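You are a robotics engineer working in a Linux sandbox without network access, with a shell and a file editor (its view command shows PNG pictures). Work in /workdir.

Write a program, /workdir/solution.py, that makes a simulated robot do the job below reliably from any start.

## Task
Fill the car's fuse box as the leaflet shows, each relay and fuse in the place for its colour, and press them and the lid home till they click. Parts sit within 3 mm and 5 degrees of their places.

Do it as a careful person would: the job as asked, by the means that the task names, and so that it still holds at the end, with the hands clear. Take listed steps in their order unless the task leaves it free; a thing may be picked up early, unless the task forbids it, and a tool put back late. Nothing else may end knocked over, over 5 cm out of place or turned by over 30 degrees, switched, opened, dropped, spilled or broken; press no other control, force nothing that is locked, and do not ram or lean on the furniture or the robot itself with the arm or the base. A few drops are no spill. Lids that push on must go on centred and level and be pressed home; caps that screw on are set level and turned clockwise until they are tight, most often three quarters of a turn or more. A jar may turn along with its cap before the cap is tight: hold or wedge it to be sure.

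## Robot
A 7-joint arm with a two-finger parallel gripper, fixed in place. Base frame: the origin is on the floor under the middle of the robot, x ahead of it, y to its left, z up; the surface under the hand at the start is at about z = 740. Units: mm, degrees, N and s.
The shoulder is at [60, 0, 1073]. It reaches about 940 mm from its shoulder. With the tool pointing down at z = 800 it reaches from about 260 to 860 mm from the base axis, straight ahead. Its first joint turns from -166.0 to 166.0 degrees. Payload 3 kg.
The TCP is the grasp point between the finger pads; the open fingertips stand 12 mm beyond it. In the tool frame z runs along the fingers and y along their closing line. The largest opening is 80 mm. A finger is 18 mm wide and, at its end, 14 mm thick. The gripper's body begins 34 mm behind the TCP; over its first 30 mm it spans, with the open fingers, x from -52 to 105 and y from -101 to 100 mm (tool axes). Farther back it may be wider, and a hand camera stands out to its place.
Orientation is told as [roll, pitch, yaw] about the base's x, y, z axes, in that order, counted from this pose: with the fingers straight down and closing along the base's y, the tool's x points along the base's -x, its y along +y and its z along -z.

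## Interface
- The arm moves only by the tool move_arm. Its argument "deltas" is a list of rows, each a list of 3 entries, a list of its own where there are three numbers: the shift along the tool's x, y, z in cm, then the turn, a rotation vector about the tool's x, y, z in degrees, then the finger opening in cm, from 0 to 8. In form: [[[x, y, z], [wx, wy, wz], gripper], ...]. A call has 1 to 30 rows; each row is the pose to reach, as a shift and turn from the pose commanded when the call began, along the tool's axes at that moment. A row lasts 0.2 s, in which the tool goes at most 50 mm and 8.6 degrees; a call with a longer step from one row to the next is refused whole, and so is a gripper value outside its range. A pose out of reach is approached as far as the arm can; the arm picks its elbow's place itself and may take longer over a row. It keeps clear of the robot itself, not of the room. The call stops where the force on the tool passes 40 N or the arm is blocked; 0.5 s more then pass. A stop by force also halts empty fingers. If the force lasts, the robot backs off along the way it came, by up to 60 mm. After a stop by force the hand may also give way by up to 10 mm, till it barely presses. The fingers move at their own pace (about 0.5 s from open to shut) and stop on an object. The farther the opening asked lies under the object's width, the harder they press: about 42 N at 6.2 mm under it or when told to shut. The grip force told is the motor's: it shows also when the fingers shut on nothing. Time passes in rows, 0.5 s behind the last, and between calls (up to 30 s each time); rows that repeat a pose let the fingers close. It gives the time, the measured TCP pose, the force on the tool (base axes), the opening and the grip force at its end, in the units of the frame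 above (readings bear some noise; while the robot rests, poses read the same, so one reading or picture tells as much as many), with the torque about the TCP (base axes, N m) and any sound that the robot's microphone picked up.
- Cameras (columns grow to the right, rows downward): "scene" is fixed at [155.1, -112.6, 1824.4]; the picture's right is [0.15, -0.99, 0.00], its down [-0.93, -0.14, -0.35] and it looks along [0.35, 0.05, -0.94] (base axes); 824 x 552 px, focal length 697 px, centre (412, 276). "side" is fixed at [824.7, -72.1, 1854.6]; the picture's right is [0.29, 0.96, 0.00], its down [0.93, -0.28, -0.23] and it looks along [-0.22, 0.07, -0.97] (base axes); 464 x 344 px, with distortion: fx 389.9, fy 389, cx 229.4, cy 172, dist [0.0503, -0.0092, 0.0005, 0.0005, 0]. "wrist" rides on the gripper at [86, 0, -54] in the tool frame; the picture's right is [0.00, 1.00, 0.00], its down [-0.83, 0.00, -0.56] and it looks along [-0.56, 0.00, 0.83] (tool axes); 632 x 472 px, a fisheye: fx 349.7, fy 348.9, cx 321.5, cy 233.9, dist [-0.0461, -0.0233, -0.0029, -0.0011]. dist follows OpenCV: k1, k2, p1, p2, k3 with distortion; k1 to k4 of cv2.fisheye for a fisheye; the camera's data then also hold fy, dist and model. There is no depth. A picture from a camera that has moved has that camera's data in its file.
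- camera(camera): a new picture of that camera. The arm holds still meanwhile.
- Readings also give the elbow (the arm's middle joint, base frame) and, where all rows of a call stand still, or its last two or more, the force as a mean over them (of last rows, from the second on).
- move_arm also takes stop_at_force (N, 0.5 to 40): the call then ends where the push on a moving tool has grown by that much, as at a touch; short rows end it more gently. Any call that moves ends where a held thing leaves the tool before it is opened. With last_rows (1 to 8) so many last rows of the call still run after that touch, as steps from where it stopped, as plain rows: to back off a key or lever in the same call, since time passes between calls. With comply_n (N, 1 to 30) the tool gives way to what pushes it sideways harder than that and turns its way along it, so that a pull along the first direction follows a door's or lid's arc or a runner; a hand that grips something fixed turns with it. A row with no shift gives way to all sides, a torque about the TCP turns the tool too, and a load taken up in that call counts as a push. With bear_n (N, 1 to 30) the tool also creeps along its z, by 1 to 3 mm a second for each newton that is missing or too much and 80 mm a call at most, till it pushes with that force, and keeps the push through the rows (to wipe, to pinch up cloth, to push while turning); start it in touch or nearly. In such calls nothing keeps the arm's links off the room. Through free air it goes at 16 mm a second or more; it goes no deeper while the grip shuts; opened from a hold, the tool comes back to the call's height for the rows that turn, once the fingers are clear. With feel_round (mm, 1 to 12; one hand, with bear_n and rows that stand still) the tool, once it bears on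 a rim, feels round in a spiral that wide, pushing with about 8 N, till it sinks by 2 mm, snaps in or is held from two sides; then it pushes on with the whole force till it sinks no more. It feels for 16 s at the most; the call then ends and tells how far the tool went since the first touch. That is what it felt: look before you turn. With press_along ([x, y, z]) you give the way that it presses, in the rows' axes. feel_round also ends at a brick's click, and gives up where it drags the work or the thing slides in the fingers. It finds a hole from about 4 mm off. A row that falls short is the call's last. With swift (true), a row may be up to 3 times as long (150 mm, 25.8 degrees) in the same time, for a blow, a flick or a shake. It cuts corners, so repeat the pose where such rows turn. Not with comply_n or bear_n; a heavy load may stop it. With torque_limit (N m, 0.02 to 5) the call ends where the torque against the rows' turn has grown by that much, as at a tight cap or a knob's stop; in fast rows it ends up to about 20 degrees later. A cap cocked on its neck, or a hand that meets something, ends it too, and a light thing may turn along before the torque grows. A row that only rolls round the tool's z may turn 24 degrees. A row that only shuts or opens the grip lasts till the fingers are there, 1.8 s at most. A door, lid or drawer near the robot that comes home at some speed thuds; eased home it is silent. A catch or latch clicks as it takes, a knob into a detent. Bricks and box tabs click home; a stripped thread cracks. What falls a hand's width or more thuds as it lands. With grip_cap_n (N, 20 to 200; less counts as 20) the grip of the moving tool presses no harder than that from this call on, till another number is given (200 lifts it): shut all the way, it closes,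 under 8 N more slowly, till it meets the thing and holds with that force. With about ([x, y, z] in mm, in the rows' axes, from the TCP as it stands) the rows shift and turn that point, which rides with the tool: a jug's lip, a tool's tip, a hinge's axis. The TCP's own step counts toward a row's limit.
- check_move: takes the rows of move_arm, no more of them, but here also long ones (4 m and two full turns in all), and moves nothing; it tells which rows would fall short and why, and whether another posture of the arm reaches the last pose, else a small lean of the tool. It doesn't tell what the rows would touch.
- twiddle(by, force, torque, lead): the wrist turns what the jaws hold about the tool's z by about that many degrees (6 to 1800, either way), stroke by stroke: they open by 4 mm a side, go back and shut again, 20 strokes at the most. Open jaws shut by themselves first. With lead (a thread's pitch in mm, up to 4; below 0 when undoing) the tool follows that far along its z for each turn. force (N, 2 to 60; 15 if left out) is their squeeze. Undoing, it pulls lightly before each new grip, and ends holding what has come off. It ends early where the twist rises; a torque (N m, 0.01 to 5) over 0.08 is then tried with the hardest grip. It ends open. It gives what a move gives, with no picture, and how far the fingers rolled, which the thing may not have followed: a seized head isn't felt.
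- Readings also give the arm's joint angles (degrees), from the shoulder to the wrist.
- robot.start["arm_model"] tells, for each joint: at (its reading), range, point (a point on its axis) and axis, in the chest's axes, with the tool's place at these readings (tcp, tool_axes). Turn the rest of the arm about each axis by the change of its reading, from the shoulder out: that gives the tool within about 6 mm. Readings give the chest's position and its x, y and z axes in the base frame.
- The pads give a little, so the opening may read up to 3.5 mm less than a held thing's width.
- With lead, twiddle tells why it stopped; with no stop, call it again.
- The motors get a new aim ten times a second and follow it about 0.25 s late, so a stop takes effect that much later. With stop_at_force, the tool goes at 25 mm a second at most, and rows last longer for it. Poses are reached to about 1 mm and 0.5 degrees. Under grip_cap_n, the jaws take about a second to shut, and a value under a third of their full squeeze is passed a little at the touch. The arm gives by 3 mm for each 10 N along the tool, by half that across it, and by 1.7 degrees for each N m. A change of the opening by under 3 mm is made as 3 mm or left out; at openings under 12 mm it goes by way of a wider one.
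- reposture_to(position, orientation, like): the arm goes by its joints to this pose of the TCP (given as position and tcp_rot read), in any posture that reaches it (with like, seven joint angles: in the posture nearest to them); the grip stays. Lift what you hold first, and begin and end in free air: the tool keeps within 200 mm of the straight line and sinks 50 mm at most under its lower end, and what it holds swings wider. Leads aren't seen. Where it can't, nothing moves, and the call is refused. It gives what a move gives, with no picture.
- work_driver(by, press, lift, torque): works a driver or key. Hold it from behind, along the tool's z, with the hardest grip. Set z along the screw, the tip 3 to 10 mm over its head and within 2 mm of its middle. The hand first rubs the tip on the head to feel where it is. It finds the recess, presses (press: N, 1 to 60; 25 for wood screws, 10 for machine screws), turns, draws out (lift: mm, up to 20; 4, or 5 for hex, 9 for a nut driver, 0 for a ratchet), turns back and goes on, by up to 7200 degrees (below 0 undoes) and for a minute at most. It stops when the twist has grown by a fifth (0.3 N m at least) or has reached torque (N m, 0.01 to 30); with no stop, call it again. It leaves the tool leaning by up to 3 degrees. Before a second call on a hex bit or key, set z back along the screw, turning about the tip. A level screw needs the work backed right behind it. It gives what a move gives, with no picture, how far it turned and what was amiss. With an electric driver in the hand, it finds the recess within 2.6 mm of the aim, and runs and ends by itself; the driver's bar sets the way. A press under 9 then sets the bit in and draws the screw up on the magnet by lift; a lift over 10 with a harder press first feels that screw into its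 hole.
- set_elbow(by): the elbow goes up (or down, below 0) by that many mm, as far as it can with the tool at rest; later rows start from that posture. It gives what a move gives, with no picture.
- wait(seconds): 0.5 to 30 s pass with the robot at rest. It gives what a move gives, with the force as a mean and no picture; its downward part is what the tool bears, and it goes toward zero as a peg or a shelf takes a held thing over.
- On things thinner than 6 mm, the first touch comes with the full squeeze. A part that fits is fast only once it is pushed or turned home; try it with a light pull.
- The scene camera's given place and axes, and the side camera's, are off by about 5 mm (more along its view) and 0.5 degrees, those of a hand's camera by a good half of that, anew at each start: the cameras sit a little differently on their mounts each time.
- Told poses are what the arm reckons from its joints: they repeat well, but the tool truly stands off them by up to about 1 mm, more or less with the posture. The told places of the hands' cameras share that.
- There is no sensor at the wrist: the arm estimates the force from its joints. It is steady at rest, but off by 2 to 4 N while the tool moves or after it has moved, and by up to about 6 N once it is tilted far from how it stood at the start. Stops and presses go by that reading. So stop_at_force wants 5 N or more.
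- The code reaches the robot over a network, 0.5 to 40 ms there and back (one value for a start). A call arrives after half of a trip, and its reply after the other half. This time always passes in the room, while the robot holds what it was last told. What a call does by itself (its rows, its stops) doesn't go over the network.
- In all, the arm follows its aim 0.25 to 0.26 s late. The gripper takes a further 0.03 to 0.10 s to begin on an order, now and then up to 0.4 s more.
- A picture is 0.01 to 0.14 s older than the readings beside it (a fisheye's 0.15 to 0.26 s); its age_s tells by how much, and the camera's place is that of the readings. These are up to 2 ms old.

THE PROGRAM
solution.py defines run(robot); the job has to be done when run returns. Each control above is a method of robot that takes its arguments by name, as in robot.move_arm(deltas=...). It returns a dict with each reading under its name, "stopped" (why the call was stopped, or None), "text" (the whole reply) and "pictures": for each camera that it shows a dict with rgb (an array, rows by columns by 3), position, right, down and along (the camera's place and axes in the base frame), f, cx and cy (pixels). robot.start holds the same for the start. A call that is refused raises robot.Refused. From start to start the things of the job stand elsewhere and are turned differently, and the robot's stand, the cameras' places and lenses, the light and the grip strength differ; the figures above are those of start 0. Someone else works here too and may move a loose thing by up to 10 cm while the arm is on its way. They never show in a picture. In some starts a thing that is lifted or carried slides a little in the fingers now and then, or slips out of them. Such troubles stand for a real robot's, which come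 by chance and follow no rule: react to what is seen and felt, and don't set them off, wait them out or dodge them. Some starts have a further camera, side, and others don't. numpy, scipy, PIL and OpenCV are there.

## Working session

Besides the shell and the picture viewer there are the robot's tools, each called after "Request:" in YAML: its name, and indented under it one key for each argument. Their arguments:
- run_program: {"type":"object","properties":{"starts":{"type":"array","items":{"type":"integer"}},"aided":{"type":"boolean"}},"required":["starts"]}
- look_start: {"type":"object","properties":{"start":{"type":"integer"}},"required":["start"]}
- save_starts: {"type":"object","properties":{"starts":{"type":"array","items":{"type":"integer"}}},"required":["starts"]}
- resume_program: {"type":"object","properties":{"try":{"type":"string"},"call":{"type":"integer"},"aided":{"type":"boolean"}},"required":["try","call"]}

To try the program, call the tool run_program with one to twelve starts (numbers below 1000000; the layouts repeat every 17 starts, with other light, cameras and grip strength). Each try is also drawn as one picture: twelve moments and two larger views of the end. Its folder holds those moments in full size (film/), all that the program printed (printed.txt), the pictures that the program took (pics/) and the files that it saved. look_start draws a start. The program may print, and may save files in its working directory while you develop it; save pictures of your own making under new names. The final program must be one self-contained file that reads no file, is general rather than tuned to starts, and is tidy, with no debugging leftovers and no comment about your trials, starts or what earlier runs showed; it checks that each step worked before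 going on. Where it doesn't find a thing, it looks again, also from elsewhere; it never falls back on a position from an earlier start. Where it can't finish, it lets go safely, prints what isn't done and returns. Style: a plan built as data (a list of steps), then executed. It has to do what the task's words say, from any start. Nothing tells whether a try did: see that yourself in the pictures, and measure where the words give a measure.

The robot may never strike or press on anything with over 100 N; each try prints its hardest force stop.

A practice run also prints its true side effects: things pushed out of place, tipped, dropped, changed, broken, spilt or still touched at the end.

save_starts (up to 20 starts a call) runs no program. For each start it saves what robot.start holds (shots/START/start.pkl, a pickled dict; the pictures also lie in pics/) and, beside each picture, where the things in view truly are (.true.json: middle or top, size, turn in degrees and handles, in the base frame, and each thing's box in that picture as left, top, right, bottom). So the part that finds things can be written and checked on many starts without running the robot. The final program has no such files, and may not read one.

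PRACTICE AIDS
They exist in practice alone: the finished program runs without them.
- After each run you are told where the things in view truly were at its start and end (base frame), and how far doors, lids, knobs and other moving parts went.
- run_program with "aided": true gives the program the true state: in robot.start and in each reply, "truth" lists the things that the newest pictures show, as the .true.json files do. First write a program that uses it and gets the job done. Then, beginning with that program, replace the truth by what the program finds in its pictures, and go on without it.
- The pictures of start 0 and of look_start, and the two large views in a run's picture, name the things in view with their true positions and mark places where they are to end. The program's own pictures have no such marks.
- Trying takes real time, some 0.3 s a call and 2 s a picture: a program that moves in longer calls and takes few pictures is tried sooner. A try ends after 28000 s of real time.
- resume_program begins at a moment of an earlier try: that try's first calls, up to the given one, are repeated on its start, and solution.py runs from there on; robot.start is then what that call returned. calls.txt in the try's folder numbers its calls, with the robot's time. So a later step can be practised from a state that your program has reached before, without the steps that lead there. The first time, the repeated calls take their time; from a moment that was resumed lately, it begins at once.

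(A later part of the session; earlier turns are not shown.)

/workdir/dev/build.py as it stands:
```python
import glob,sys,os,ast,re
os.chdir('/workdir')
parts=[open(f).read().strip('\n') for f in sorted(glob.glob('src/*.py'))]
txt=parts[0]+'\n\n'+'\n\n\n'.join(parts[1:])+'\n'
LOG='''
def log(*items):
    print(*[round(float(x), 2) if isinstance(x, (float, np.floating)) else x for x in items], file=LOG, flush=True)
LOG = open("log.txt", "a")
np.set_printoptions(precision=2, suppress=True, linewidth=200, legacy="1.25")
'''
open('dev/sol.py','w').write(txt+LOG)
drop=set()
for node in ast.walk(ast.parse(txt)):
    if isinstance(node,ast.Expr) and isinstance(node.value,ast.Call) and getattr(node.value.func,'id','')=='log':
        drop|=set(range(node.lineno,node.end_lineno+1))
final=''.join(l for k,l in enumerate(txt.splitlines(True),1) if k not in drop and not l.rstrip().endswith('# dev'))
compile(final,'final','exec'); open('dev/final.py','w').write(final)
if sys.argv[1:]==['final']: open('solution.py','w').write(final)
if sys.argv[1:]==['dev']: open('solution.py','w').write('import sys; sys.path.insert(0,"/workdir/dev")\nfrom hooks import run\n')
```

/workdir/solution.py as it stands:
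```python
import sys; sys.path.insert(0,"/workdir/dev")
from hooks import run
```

```bash
cd /workdir; python3 dev/build.py final; wc solution.py; sed -n 1,700p solution.py
```

```text
  2371  13764 115863 solution.py
"""Fill a car's fuse box as its leaflet shows and close it with the lid."""
from contextlib import contextmanager, suppress
from copy import copy
from dataclasses import dataclass, replace
from itertools import cycle, product

import cv2
import numpy as np
from scipy import fft, ndimage, optimize
from scipy.spatial.transform import Rotation

# ---------------------------------------------------------------- geometry

TABLE = 740.0
SHOULDER = np.array([60.0, 0.0, 1073.0])
UP = np.array([0.0, 0.0, 1.0])
FINGERS_DOWN = np.diag([-1.0, 1.0, -1.0])


def turn(axis, degrees):
    """Rotation matrix (or a stack of them) about a base axis: 'x', 'y' or 'z'."""
    angle = np.radians(degrees)
    i, j, k = {"x": (1, 2, 0), "y": (2, 0, 1), "z": (0, 1, 2)}[axis]
    matrix = np.zeros(np.shape(angle) + (3, 3))
    matrix[..., i, i] = matrix[..., j, j] = np.cos(angle)
    matrix[..., j, i] = np.sin(angle)
    matrix[..., i, j] = -np.sin(angle)
    matrix[..., k, k] = 1.0
    return matrix


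def spin(vector):
    """Rotation matrix of a rotation vector in degrees."""
    return Rotation.from_rotvec(vector, degrees=True).as_matrix()


def turn_between(first, second):
    """Rotation vector in degrees from one orientation to another, in the axes of the first."""
    return Rotation.from_matrix(np.swapaxes(first, -1, -2) @ second).as_rotvec(degrees=True)


def norm(vector):
    return np.linalg.norm(vector, axis=-1)


def unit(vector):
    return vector / np.maximum(norm(vector), 1e-9)[..., None]


def dot(a, b):
    return np.sum(a * b, axis=-1)


def heading(vector):
    return np.degrees(np.arctan2(vector[..., 1], vector[..., 0]))


def level(degrees):
    """The level unit vector with this heading."""
    return turn("z", degrees)[..., 0]


def wrap(degrees, middle=0.0):
    return (degrees - middle + 180.0) % 360.0 - 180.0 + middle


def azimuth(point):
    return heading(point - SHOULDER)


def reach(point):
    return norm((point - SHOULDER)[..., :2])


@dataclass(frozen=True)
class Pose:
    """A place and an orientation; both may be stacks."""
    p: np.ndarray
    R: np.ndarray

    def __matmul__(self, other):
        return Pose(self.p + (self.R @ other.p[..., None])[..., 0], self.R @ other.R)

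    def __getitem__(self, index):
        return Pose(self.p[index], self.R[index])

    def inverse(self):
        back = np.swapaxes(self.R, -1, -2)
        return Pose(-(back @ self.p[..., None])[..., 0], back)

    def apply(self, points):
        points = np.asarray(points, float)
        return points @ np.swapaxes(self.R, -1, -2) + (self.p if self.p.ndim == 1 else self.p[..., None, :])

    def shifted(self, shift):
        return Pose(self.p + shift, self.R)

    def backed(self, distance):
        return Pose(self.p - distance * self.R[..., 2], self.R)

    def rocked(self, pivot, vector):
        """This pose turned about a point by a rotation vector in degrees, or by a stack of them."""
        R = spin(vector)
        return Pose(pivot + R @ (self.p - pivot), R @ self.R)

    @property
    def yaw(self):
        return heading(self.R[..., 0])


def stack(poses):
    return Pose(np.array([pose.p for pose in poses]), np.array([pose.R for pose in poses]))


def flat_pose(x, y, yaw, z=TABLE):
    return Pose(np.array([x, y, z], float), turn("z", yaw))


def hand_turn(yaw, pitch=0.0, roll=0.0):
    """Tool orientation; a positive pitch lifts the camera's side of the hand."""
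    return turn("z", yaw) @ turn("x", roll) @ turn("y", pitch) @ FINGERS_DOWN


def hand_angles(R):
    """Yaw, pitch and roll that hand_turn makes this orientation of."""
    yaw, roll, pitch = Rotation.from_matrix(R @ FINGERS_DOWN).as_euler("ZXY", degrees=True).T
    return yaw, pitch, roll


def corners(low, high):
    return np.array(list(product(*zip(low, high))), float)


def entry(origins, rays, low, high):
    """How far along each ray it enters an upright block; infinite where it misses."""
    inverse = 1 / np.where(np.abs(rays) < 1e-9, 1e-9, rays)
    first, second = (low - origins) * inverse, (high - origins) * inverse
    near, far = np.minimum(first, second).max(axis=-1), np.maximum(first, second).min(axis=-1)
    return np.where((near < far) & (far > 0), near, np.inf)


def block(size, x=0.0, y=0.0, z=0.0):
    """Low and high corner of a block whose underside has its middle at x, y, z."""
    half = np.array([size[0] / 2, size[1] / 2, 0.0])
    return np.array([x, y, z]) - half, np.array([x, y, z + size[2]]) + half


# ---------------------------------------------------------------- the arm

UPPER_ARM, FOREARM, ELBOW_OFFSET, WRIST_OFFSET, HAND_LENGTH = 316.0, 384.0, 82.5, 88.0, 207.4
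GENTLE, FIRM = 20.0, 200.0


class Setback(Exception):
    """A step went otherwise than planned; it may be tried again after a new look."""


class Moved(Setback):
    """The table is no longer as it was seen."""


class Stuck(Setback):
    """No move has been found that would bring the step forward."""


class Missing(Moved, Stuck):
    """A look over the whole table has not shown what is needed."""


@dataclass
class Posture:
    """The arm with its elbow up: the wrist's place, the stretch to spare and the angles from the forearm on."""
    wrist: np.ndarray
    slack: np.ndarray
    angles: np.ndarray
    settled: np.ndarray


def posture(pose):
    """The angles are the forearm's heading and dip and the three joints of the wrist."""
    upper, fore = np.hypot(UPPER_ARM, ELBOW_OFFSET), np.hypot(FOREARM, ELBOW_OFFSET)
    along = pose.R[..., 2]
    flange = pose.p - HAND_LENGTH * along
    forearm = level(azimuth(flange))
    for _ in range(6):
        offset = unit(forearm - dot(forearm, along)[..., None] * along)
        wrist = flange - WRIST_OFFSET * offset
        span, bearing = norm(wrist - SHOULDER), azimuth(wrist)
        cosine = np.clip((span ** 2 + fore ** 2 - upper ** 2) / (2 * span * fore), -1, 1)
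        dip = np.arccos(cosine) + np.arctan2(ELBOW_OFFSET, FOREARM) - np.arcsin((wrist[..., 2] - SHOULDER[2]) / span)
        forearm = np.cos(dip)[..., None] * level(bearing) - np.sin(dip)[..., None] * UP
    left = level(bearing + 90)
    twist = np.degrees(np.arctan2(dot(along, left), dot(along, np.cross(left, forearm))))
    bend = np.degrees(np.arccos(np.clip(dot(forearm, along), -1, 1)))
    last = wrap(np.degrees(np.arctan2(dot(forearm, pose.R[..., 1]), -dot(forearm, pose.R[..., 0]))), -45.0)
    settled = dot(unit(forearm - dot(forearm, along)[..., None] * along), offset) > 0.995
    angles = np.stack([bearing, np.degrees(dip), twist, bend, last], axis=-1)
    return Posture(wrist, upper + fore - span, angles, settled)


def strain(hands):
    """A cost for poses near the limits of the arm; infinite beyond them."""
    arm = posture(hands)
    twist, bend, last = np.abs(arm.angles[..., 2]), arm.angles[..., 3], np.abs(arm.angles[..., 4] + 45)
    cost = 0.02 * np.maximum(0, 25 - arm.slack) + 0.01 * np.maximum(0, last - 125) + 0.015 * np.maximum(0, twist - 100)
    within = (arm.slack > 5) & (arm.slack < 470) & (twist < 155) & (bend > 12) & (bend < 165) & (last < 155)
    return np.where(within & arm.settled, cost, np.inf)


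def within_reach(poses):
    """The poses, drawn toward the robot as far as need be."""
    return poses.shifted(-1.1 * np.maximum(0, 4 - posture(poses).slack)[..., None] * level(azimuth(poses.p)))


def sweep(start, goal):
    """Poses of a swing round the robot, both ends included, in which the wrist's joints turn evenly."""
    first, last = ([reach(pose.p), azimuth(pose.p), pose.p[2], *posture(pose).angles] for pose in (start, goal))
    r, bearing, z, *angles = np.linspace(first, last, 400).T
    places = SHOULDER + r[:, None] * level(bearing)
    places[:, 2] = z
    R = np.eye(3)
    for axis, angle in zip("zyxyxy", angles + [90.0]):
        R = R @ turn(axis, angle)
    steps = np.maximum(norm(np.diff(places, axis=0)) / 32, norm(turn_between(R[:-1], R[1:])) / 6.8)
    progress = np.append(0, np.cumsum(steps + 1e-6))
    rows = np.rint(np.interp(np.linspace(0, progress[-1], int(progress[-1]) + 2), progress, np.arange(400)))
    return Pose(places, R)[rows.astype(int)]


def straight(start, goal, step=30.0):
    """Poses along the straight way from the start to the goal."""
    rotation = turn_between(start.R, goal.R)
    count = int(max(1, np.ceil(norm(goal.p - start.p) / step), np.ceil(norm(rotation) / 7.5)))
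    return [Pose(start.p + (goal.p - start.p) * k, start.R @ spin(rotation * k))
            for k in np.arange(1, count + 1) / count]


def ramp(needs, slope):
    """The lowest profile over these needs that changes by no more than slope from row to row."""
    rows = np.arange(len(needs))
    return np.max(needs - slope * np.abs(rows[:, None] - rows), axis=1)


class Arm:
    """Moves the tool and keeps track of the pose that was commanded."""

    def __init__(self, robot):
        self.robot = robot
        self.reading = robot.start
        self.aim = self.pose
        self.opening, self.squeeze = 80.0, FIRM
        self.sounds = []

    @property
    def pose(self):
        told = Rotation.from_euler("xyz", self.reading["tcp_rot"], degrees=True).as_matrix()
        return Pose(np.array(self.reading["position"], float), told @ FINGERS_DOWN)

    @property
    def force(self):
        return np.array(self.reading["wrist_force"], float)

    @property
    def torque(self):
        return np.array(self.reading["wrist_torque"], float)

    @property
    def width(self):
        return float(self.reading["grip_width"])

    def _rows(self, poses):
        return [[(self.aim.R.T @ (pose.p - self.aim.p) / 10).tolist(),
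                 turn_between(self.aim.R, pose.R).tolist(), self.opening / 10] for pose in poses]

    def follow(self, poses, **options):
        """Run through the poses, one to a row; False if the robot stopped on the way."""
        while poses:
            count = 1
            while (count < min(30, len(poses))
                   and norm(turn_between(self.aim.R, poses[count].R)) < 165):
                count += 1
            batch, poses = poses[:count], poses[count:]
            self.reading = self.robot.move_arm(deltas=self._rows(batch), **options)
            if self.reading.get("heard"):
                self.sounds.append(str(self.reading["heard"]))
            if self.reading["stopped"] or any(key.startswith("out of reach") for key in self.reading):
                self.aim = self.pose
                return False
            self.aim = batch[-1]
        return True

    def line(self, goal, step=30.0, **options):
        return self.follow(straight(self.aim, goal, step), **options)

    def settle(self, goal, tolerance=0.25):
        """Bring the measured pose onto the goal, which the arm alone misses by a millimetre."""
        for _ in range(5):
            miss, askew = goal.p - self.pose.p, turn_between(self.pose.R, goal.R)
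            if norm(miss[:2]) < tolerance and abs(miss[2]) < 2 * tolerance and norm(askew) < 0.5:
                break
            if not self.line(Pose(self.aim.p + 0.8 * miss, self.aim.R @ spin(0.7 * askew))):
                return False
        return True

    @property
    def elbow_drift(self):
        """How far the elbow has strayed to a side of the upright plane through shoulder and wrist."""
        return dot(self.reading["elbow"] - SHOULDER, level(azimuth(posture(self.pose).wrist) + 90))

    def raise_elbow(self):
        if abs(self.elbow_drift) > 50:
            with suppress(self.robot.Refused):
                self.reading = self.robot.set_elbow(by=300)

    def grip(self, opening, squeeze=FIRM):
        self.opening, self.squeeze = float(np.clip(opening, 0, 80)), squeeze
        self.follow([self.aim] * (2 if squeeze == FIRM else 8), grip_cap_n=squeeze)


# ---------------------------------------------------------------- pictures

CAMERA_ON_HAND = np.array([86.0, 0.0, -54.0])


def hand_blocks(opening):
    """The fingers and the gripper's body as blocks in the tool frame."""
    fingers = [block((width, thickness, length), y=side * (opening / 2 + inset + thickness / 2), z=z)
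               for side in (-1, 1)
               for width, thickness, length, inset, z in ((18, 14, 17, 0, -5), (20, 20, 13, 0, -18),
                                                          (21, 25, 16, 1.5, -34))]
    return fingers + [block((64, 202, 70), z=-104)]


class View:
    """A picture with its camera model."""

    def __init__(self, picture, hand=None, opening=80.0):
        self.rgb = np.ascontiguousarray(picture["rgb"])
        self.told = Pose(np.array(picture["position"], float),
                         np.array([picture["right"], picture["down"], picture["along"]], float).T)
        self.camera = self.told
        self.focal = np.array([picture["f"], picture.get("fy", picture["f"])])
        self.centre = np.array([picture["cx"], picture["cy"]])
        self.fisheye = picture["dist"] if picture.get("model") == "fisheye" else None
        self.hand = hand
        self.opening = opening
        self.smooth = cv2.GaussianBlur(self.rgb.astype(np.float32), (0, 0), 0.7)
        self.clear = self._clear_pixels()

    def _clear_pixels(self):
        """Pixels that show the room rather than the hand or the rim of the lens."""
        height, width = self.rgb.shape[:2]
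        clear = np.ones((height // 4, width // 4), np.uint8)
        if self.hand is not None:
            rays = self.ray(np.dstack(np.meshgrid(np.arange(width // 4), np.arange(height // 4))) * 4 + 1.5)
            clear[rays @ self.camera.R[:, 2] < 0.56] = 0
            eye = self.hand.inverse().apply(self.camera.p)
            for low, high in hand_blocks(self.opening):
                clear[np.isfinite(entry(eye, rays @ self.hand.R, low - 3, high + 3))] = 0
        clear[[0, -1]] = clear[:, [0, -1]] = 0
        return cv2.resize(clear, (width, height), interpolation=cv2.INTER_NEAREST)

    def project(self, points, camera=None):
        camera = camera or self.camera
        q = (points - camera.p) @ camera.R
        radius = np.hypot(q[..., 0], q[..., 1]) + 1e-9
        if self.fisheye is None:
            scale = 1 / np.maximum(q[..., 2], 1e-3)
        else:
            angle = np.minimum(np.arctan2(radius, q[..., 2]), 1.35)
            k, square = self.fisheye, angle * angle
            scale = angle * (1 + square * (k[0] + square * (k[1] + square * (k[2] + square * k[3])))) / radius
        return q[..., :2] * scale[..., None] * self.focal + self.centre

    def ray(self, pixels):
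        """Unit directions in the base frame that these pixels look along."""
        q = (np.asarray(pixels, float) - self.centre) / self.focal
        radius = norm(q) + 1e-9
        if self.fisheye is None:
            angle = np.arctan(radius)
        else:
            angles = np.linspace(0, 1.35, 400)
            angle = np.interp(radius, angles * np.polyval(np.append(self.fisheye[::-1], 1), angles ** 2), angles)
        across = q * (np.sin(angle) / radius)[..., None]
        return np.concatenate([across, np.cos(angle)[..., None]], axis=-1) @ self.camera.R.T

    def shows(self, point):
        return sample(self.clear, self.project(point[None]))[0] > 0


def sample(image, pixels):
    """Values of an image at fractional pixels of any shape; zero outside it."""
    flat = pixels.reshape(-1, 2).astype(np.float32)
    width = min(len(flat), 4096)
    padded = np.resize(flat, (-(-len(flat) // width), width, 2))
    values = cv2.remap(image, padded, None, cv2.INTER_LINEAR)
    return values.reshape((-1,) + image.shape[2:])[:len(flat)].reshape(pixels.shape[:-1] + image.shape[2:])


# ---------------------------------------------------------------- fitting shapes to edges

RANDOM = np.random.default_rng(0)


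class Shape:
    """A rigid thing as blocks and flat markings, with points along its edges."""

    def __init__(self, blocks, marks=(), step=4.0, opaque=None, holes=()):
        self.blocks = blocks
        self.holes = np.array(holes, float).reshape(-1, 3)
        self.opaque = blocks if opaque is None else opaque
        edges = []
        for low, high in [*blocks, *marks]:
            flat = high[2] == low[2]
            for axis in range(2 if flat else 3):
                a, b = [k for k in range(3) if k != axis]
                for side_a, side_b in product((-1, 1), (1,) if flat else (-1, 1)):
                    length = high[axis] - low[axis]
                    count = int(round((length - 2) / step)) if length > 3.5 else 0
                    for along in (np.arange(count) + 0.5) / max(count, 1) * (length - 2) + 1:
                        point = np.empty(3)
                        point[axis] = low[axis] + along
                        point[a], point[b] = (high if side_a > 0 else low)[a], (high if side_b > 0 else low)[b]
                        faces = np.eye(3)[[a, b]] * [[side_a], [side_b]]
                        edges.append((point, np.eye(3)[axis], faces[[1, 1]] if flat else faces))
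        self.points, self.tangents, self.faces = (np.array(column) for column in zip(*edges))
        self.radius = norm(self.points[:, :2]).max()

    def visible(self, eye):
        """Which edge points an eye at this place in the shape's own frame sees."""
        rays = eye - self.points
        facing = np.einsum("nfk,nk->nf", self.faces, unit(rays))
        seen = facing.max(axis=1) > 0.05
        for low, high in self.opaque:
            seen &= ~np.isfinite(entry(self.points, rays, low + 0.2, high - 0.2))
        return seen


def find_edges(view, pixels, normals, span):
    """Offset along each normal to the best edge within span pixels, and how clear that edge is."""
    offsets = np.arange(-span - 1, span + 1.01, 0.5)
    sideways = normals[:, ::-1] * [1, -1]
    spots = (pixels[:, None, None] + offsets[:, None, None] * normals[:, None, None]
             + np.array([-1.5, 0, 1.5])[:, None] * sideways[:, None, None])
    profile = sample(view.smooth, spots).mean(axis=2)
    slope = norm(profile[:, 2:] - profile[:, :-2])
    contrast = slope / (norm(profile[:, 1:-1]) + 60)
    before, middle, after, offsets = slope[:, :-2], slope[:, 1:-1], slope[:, 2:], offsets[2:-2]
    clarity = (1 - np.exp(-contrast[:, 1:-1] / 0.04)) * ((middle >= before) & (middle > after))
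    best = np.argmax(clarity * np.exp(-0.5 * (offsets / (0.7 * span)) ** 2), axis=1)
    pick = np.arange(len(pixels)), best
    shift = (after - before)[pick] / (4 * np.maximum((2 * middle - before - after)[pick], 1e-3))
    return offsets[best] + np.clip(shift, -0.25, 0.25), clarity[pick]


@dataclass
class Match:
    """Edge points of a shape paired with the edges found for them in one picture."""
    view: View
    index: np.ndarray
    points: np.ndarray
    targets: np.ndarray
    normals: np.ndarray
    clarity: np.ndarray
    scale: np.ndarray

    def misses(self, pose, camera=None):
        return dot(self.view.project(pose.apply(self.points), camera) - self.targets, self.normals)


def match_edges(shape, pose, view, span, obstacles=()):
    """Pair the visible edge points with edges of the picture up to span millimetres away."""
    index = np.flatnonzero(shape.visible(pose.inverse().apply(view.camera.p)))
    points = pose.apply(shape.points[index])
    pixels = view.project(points)
    along = view.project(points + shape.tangents[index] @ pose.R.T) - pixels
    scale = view.focal[0] / norm(points - view.camera.p)
    keep = (sample(view.clear, pixels) > 0) & (norm(along) > 0.35 * scale) if len(index) else index
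    for thing in obstacles:
        keep &= ~thing.hides(points, view.camera.p)
    if np.sum(keep) < 4:
        return None
    index, pixels, scale, normals = index[keep], pixels[keep], scale[keep], unit(along[keep][:, ::-1] * [1, -1])
    offsets, clarity = find_edges(view, pixels, normals, np.ceil(max(2.0, span * np.median(scale))))
    return Match(view, index, shape.points[index], pixels + offsets[:, None] * normals, normals, clarity, scale)


def nudged(pose, change):
    return Pose(pose.p + change[:3], spin(change[3:6]) @ pose.R)


def solve(misses, weights, freedom, softness, rounds=4):
    """Robust least squares for a change whose entries are expected to be of the size of freedom."""
    free = np.flatnonzero(freedom)
    change, base = np.zeros(len(freedom)), misses(np.zeros(len(freedom)))
    jacobian = np.stack([(misses(0.05 * np.eye(len(freedom))[k]) - base) / 0.05 for k in free], axis=1)
    for _ in range(rounds):
        rest = base + jacobian @ change[free]
        weighted = jacobian.T * (weights / (1 + (rest / softness) ** 2) ** 2)
        change[free] = -np.linalg.solve(weighted @ jacobian + np.diag(freedom[free] ** -2.0), weighted @ base)
    return change


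ON_TABLE = np.array([3.0, 3.0, 0, 0, 0, 2.0])
ANYHOW = np.array([2.0, 2.0, 2.0, 5.0, 5.0, 5.0])


def fit_shape(shape, pose, views, freedom, spans=(5, 3, 2, 1.2), obstacles=()):
    """Refine a pose on the edges in some views; also gives the share of edges that were found."""
    quality = 0.0
    for span in spans:
        matches = [m for m in (match_edges(shape, pose, view, span, obstacles) for view in views) if m]
        if not matches:
            return pose, 0.0
        clarity = np.concatenate([m.clarity for m in matches])
        softness = np.concatenate([np.maximum(0.9, 0.7 * span * m.scale) for m in matches])
        pose = nudged(pose, solve(lambda c: np.concatenate([m.misses(nudged(pose, c)) for m in matches]),
                                  clarity, freedom, softness))
        rest = np.concatenate([m.misses(pose) / np.maximum(0.7, 0.5 * m.scale) for m in matches])
        quality = np.sum(clarity * np.exp(-0.5 * rest ** 2)) / (len(rest) + 10)
    return pose, quality


def climb(score, poses, rounds, spread, swing, tries=12):
    """Improve each pose by ever smaller random steps, of swing degrees to the millimetre; the best comes first."""
    count = len(poses.p)
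    for size in spread * 0.8 ** np.arange(rounds):
        steps = RANDOM.normal(size=(count, tries, 6)) * size * RANDOM.choice([0.4, 1.0], (count, tries, 1))
        steps[:, 0] = 0
        trials = Pose((poses.p[:, None] + steps[..., :3]).reshape(-1, 3),
                      spin(swing * steps[..., 3:].reshape(-1, 3)) @ np.repeat(poses.R, tries, axis=0))
        scores = score(trials).reshape(count, tries)
        poses = trials[np.arange(count) * tries + scores.argmax(axis=1)]
    return poses[np.argsort(-scores.max(axis=1))]


def fit_mount(things, views, mount, spans=(7, 5, 3.5, 2.5, 1.8, 1.2)):
    """How the hand camera sits off its told place, from things that stand on the table."""
    freedom = np.concatenate([[1, 1, 1, 0.2, 0.2, 0.2]] + [ON_TABLE] * len(things))
    for span in spans:
        matches = [(k, m) for k, thing in enumerate(things) for view in views
                   if (m := match_edges(thing.shape, thing.pose, view, span))]

        def misses(change):
            trial = nudged(mount, change)
            poses = [nudged(thing.pose, change[6 * k + 6:]) for k, thing in enumerate(things)]
            return np.concatenate([m.misses(poses[k], m.view.told @ trial) for k, m in matches])

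        best = solve(misses, np.concatenate([m.clarity for _, m in matches]), freedom,
                     np.concatenate([np.maximum(0.9, 0.7 * span * m.scale) for _, m in matches]))
        mount = nudged(mount, best)
        for k, thing in enumerate(things):
            thing.pose = nudged(thing.pose, best[6 * k + 6:])
        for view in views:
            view.camera = view.told @ mount
    return mount


# ---------------------------------------------------------------- the things of the job

BOX_TOP = TABLE + 50
RELAY_POCKETS = [(34.0 * k, 32.0) for k in np.arange(5) - 2]
FUSE_POCKETS = [(21.0 * k, -24.0) for k in np.arange(8) - 3.5]
RELAY_SLOTS = [(50.0 * k, -75.0) for k in range(-2, 3)]
FUSE_SLOTS = list(product((-60.0, -20.0, 20.0, 60.0), (-30.0, 30.0)))

BOX = Shape([block((185, 110, 20), z=30), block((197, 122, 13), z=17), block((250, 165, 17)),
             block((241, 28, 4), z=17)],
            [block((21.6, 29.6, 0), x, y, 50) for x, y in RELAY_POCKETS]
            + [block((10.5, 30.5, 0), x, y, 50) for x, y in FUSE_POCKETS], step=5,
            holes=[(x, y, 34) for x, y in RELAY_POCKETS] + [(x, y, 32.3) for x, y in FUSE_POCKETS])
FUSE_STAND = Shape([block((170, 120, 15), z=8), block((180, 130, 8))], step=5,
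                   holes=[(x, y, 10.3) for x, y in FUSE_SLOTS])
RELAY_STAND = Shape([block((236, 44, 13), y=-75, z=8), block((245, 210, 8))],
                    [block((10.8, 22.4, 0), x, y, 21) for x, y in RELAY_SLOTS], step=5,
                    holes=[(x, y, 10) for x, y in RELAY_SLOTS])
LID_HEIGHT, LID_SEAT = 47.5, 31.0
HANDLE = block((59.5, 13.7, 17), z=LID_HEIGHT)
LID = Shape([HANDLE, block((191, 117, LID_HEIGHT))], opaque=[HANDLE])
FIXTURES = [("box", BOX, 0.3), ("fuse stand", FUSE_STAND, 0.35), ("relay stand", RELAY_STAND, 0.27)]


class Item:
    """Anything with a shape and a pose."""

    def hides(self, points, eye):
        back = self.pose.inverse()
        points, hidden = back.apply(points), False
        for low, high in self.shape.opaque:
            hidden |= entry(points, back.apply(eye) - points, low + 0.7, high - 0.7) < 1
        return hidden


@dataclass(eq=False)
class Thing(Item):
    name: str
    shape: Shape
    pose: Pose

    @property
    def blocks(self):
        return self.shape.blocks


class Kind:
    """A fuse or a relay. Its frame lies in the body's middle: x across, y along, z toward the head."""

    def __init__(self, name, body, pins, pin_size, seat):
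        self.name = name
        self.half = np.array(body) / 2
        self.tip = self.half[2] + pin_size[2]
        self.seat = seat + self.tip
        self.outline = 7 * self.half.sum()
        pin_blocks = [block(pin_size, x, y, -self.tip) for x, y in pins]
        self.look = self.half - [0.35, 0.18, 0.18]
        self.shape = Shape([(-self.look, self.look)] + pin_blocks, step=2.2, opaque=[(-self.look, self.look)])
        self.body = Shape([(-self.half, self.half)])
        self.prongs = np.min([low for low, _ in pin_blocks], 0), np.max([high for _, high in pin_blocks], 0)
        self.corners = np.vstack([corners(-self.half, self.half), corners(*self.prongs)])
        self.pins = [((x, y + side * pin_size[1] / 2, -self.half[2] - pin_size[2] * share), 2, pin_size[2] / 3)
                     for x, y in pins for side in (-1, 1) for share in (0.25, 0.5, 0.75)]
        self.pins += [((x, y, -self.tip), 1, pin_size[1]) for x, y in pins]


FUSE = Kind("fuse", (8.9, 29, 21.7), [(0, -8.2), (0, 8.2)], (0.4, 8.2, 12.7), seat=772.3)
RELAY = Kind("relay", (20, 28, 26), list(product((-3.8, 3.8), (-7.9, 7.9))), (0.4, 5, 11), seat=774)


@dataclass(eq=False)
class Part(Item):
    kind: Kind
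    colour: str
    pose: Pose = None
    score: float = 0.0
    drags: int = 0
    misses: int = 0
    slips: int = 0
    lost: bool = False

    @property
    def name(self):
        return f"{self.colour} {self.kind.name}"

    @property
    def shape(self):
        return self.kind.shape

    @property
    def blocks(self):
        return [(-self.kind.half, self.kind.half), self.kind.prongs]


# Each colour as a stretch in the plane of log(red / green) and log(blue / green), both taken
# relative to the table's wood, with the range of its log brightness.
COLOURS = {
    "blue": ((-0.27, 0.57), (-0.8, 0.9), 0.13, (-1.3, 1.0)),
    "green": ((-0.42, -0.03), (-1.05, -0.5), 0.16, (-1.8, 1.0)),
    "yellow": ((0.03, -0.55), (0.1, -1.7), 0.13, (-1.5, 1.0)),
    "orange": ((0.4, -0.4), (0.58, -1.5), 0.11, (-1.0, 1.0)),
    "red": ((0.6, 0.1), (1.4, -0.05), 0.18, (-1.5, 1.0)),
    "white": ((-0.1, 0.24), (-0.02, 0.16), 0.07, (0.0, 1.0)),
    "black": ((-0.12, 0.26), (0.1, -0.02), 0.1, (-3.0, -0.55)),
}


def tones(rgb, wood, span):
    """Chroma and log brightness of a picture, relative to the table's wood within span pixels."""
    logs = np.log(rgb / wood + 0.03).astype(np.float32)
    chroma, brightness = logs[..., [0, 2]] - logs[..., 1:2], logs.mean(axis=-1)
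    wooden = np.exp(2 * np.minimum(brightness, 0.3) - 0.5 * dot(chroma, chroma) / 0.12 ** 2)
    light = cv2.blur(wooden * brightness, (span, span)) / (cv2.blur(wooden, (span, span)) + 0.01)
    return chroma, brightness - light


def likeness(tone, colour):
    """From 0 to 1: how much these tones look like the colour."""
    (chroma, brightness), (start, end, width, (darkest, brightest)) = tone, COLOURS[colour]
    stretch, offset = np.subtract(end, start, dtype=np.float32), chroma - np.float32(start)
    rest = offset - np.clip(offset @ stretch / (stretch @ stretch), 0, 1)[..., None] * stretch
    excess = np.maximum(0, np.maximum(darkest - brightness, brightness - brightest))
    return np.exp(-0.5 * (dot(rest, rest) / width ** 2 + (excess / 0.15) ** 2))


# ---------------------------------------------------------------- the pose of a part

PATCH, PATCH_PIXEL = 128, 0.7
SURE, CREDIBLE, DOUBTFUL = 0.5, 0.42, 0.3
QUARTER_TURNS = np.array([R for R in Rotation.create_group("O").as_matrix().round()
                          if R[np.argmax(np.abs(R[:, 0])), 0] > 0])


def ground(points, things):
    """Height of the table or of the things on it under these points."""
    height = np.full(points.shape[:-1], TABLE)
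    for thing in things:
        local = thing.pose.inverse().apply(points)
        for low, high in thing.shape.blocks:
            inside = np.all((local[..., :2] > low[:2] + 1.5) & (local[..., :2] < high[:2] - 1.5), axis=-1)
            height = np.where(inside, np.maximum(height, thing.pose.p[2] + high[2]), height)
    return height
```

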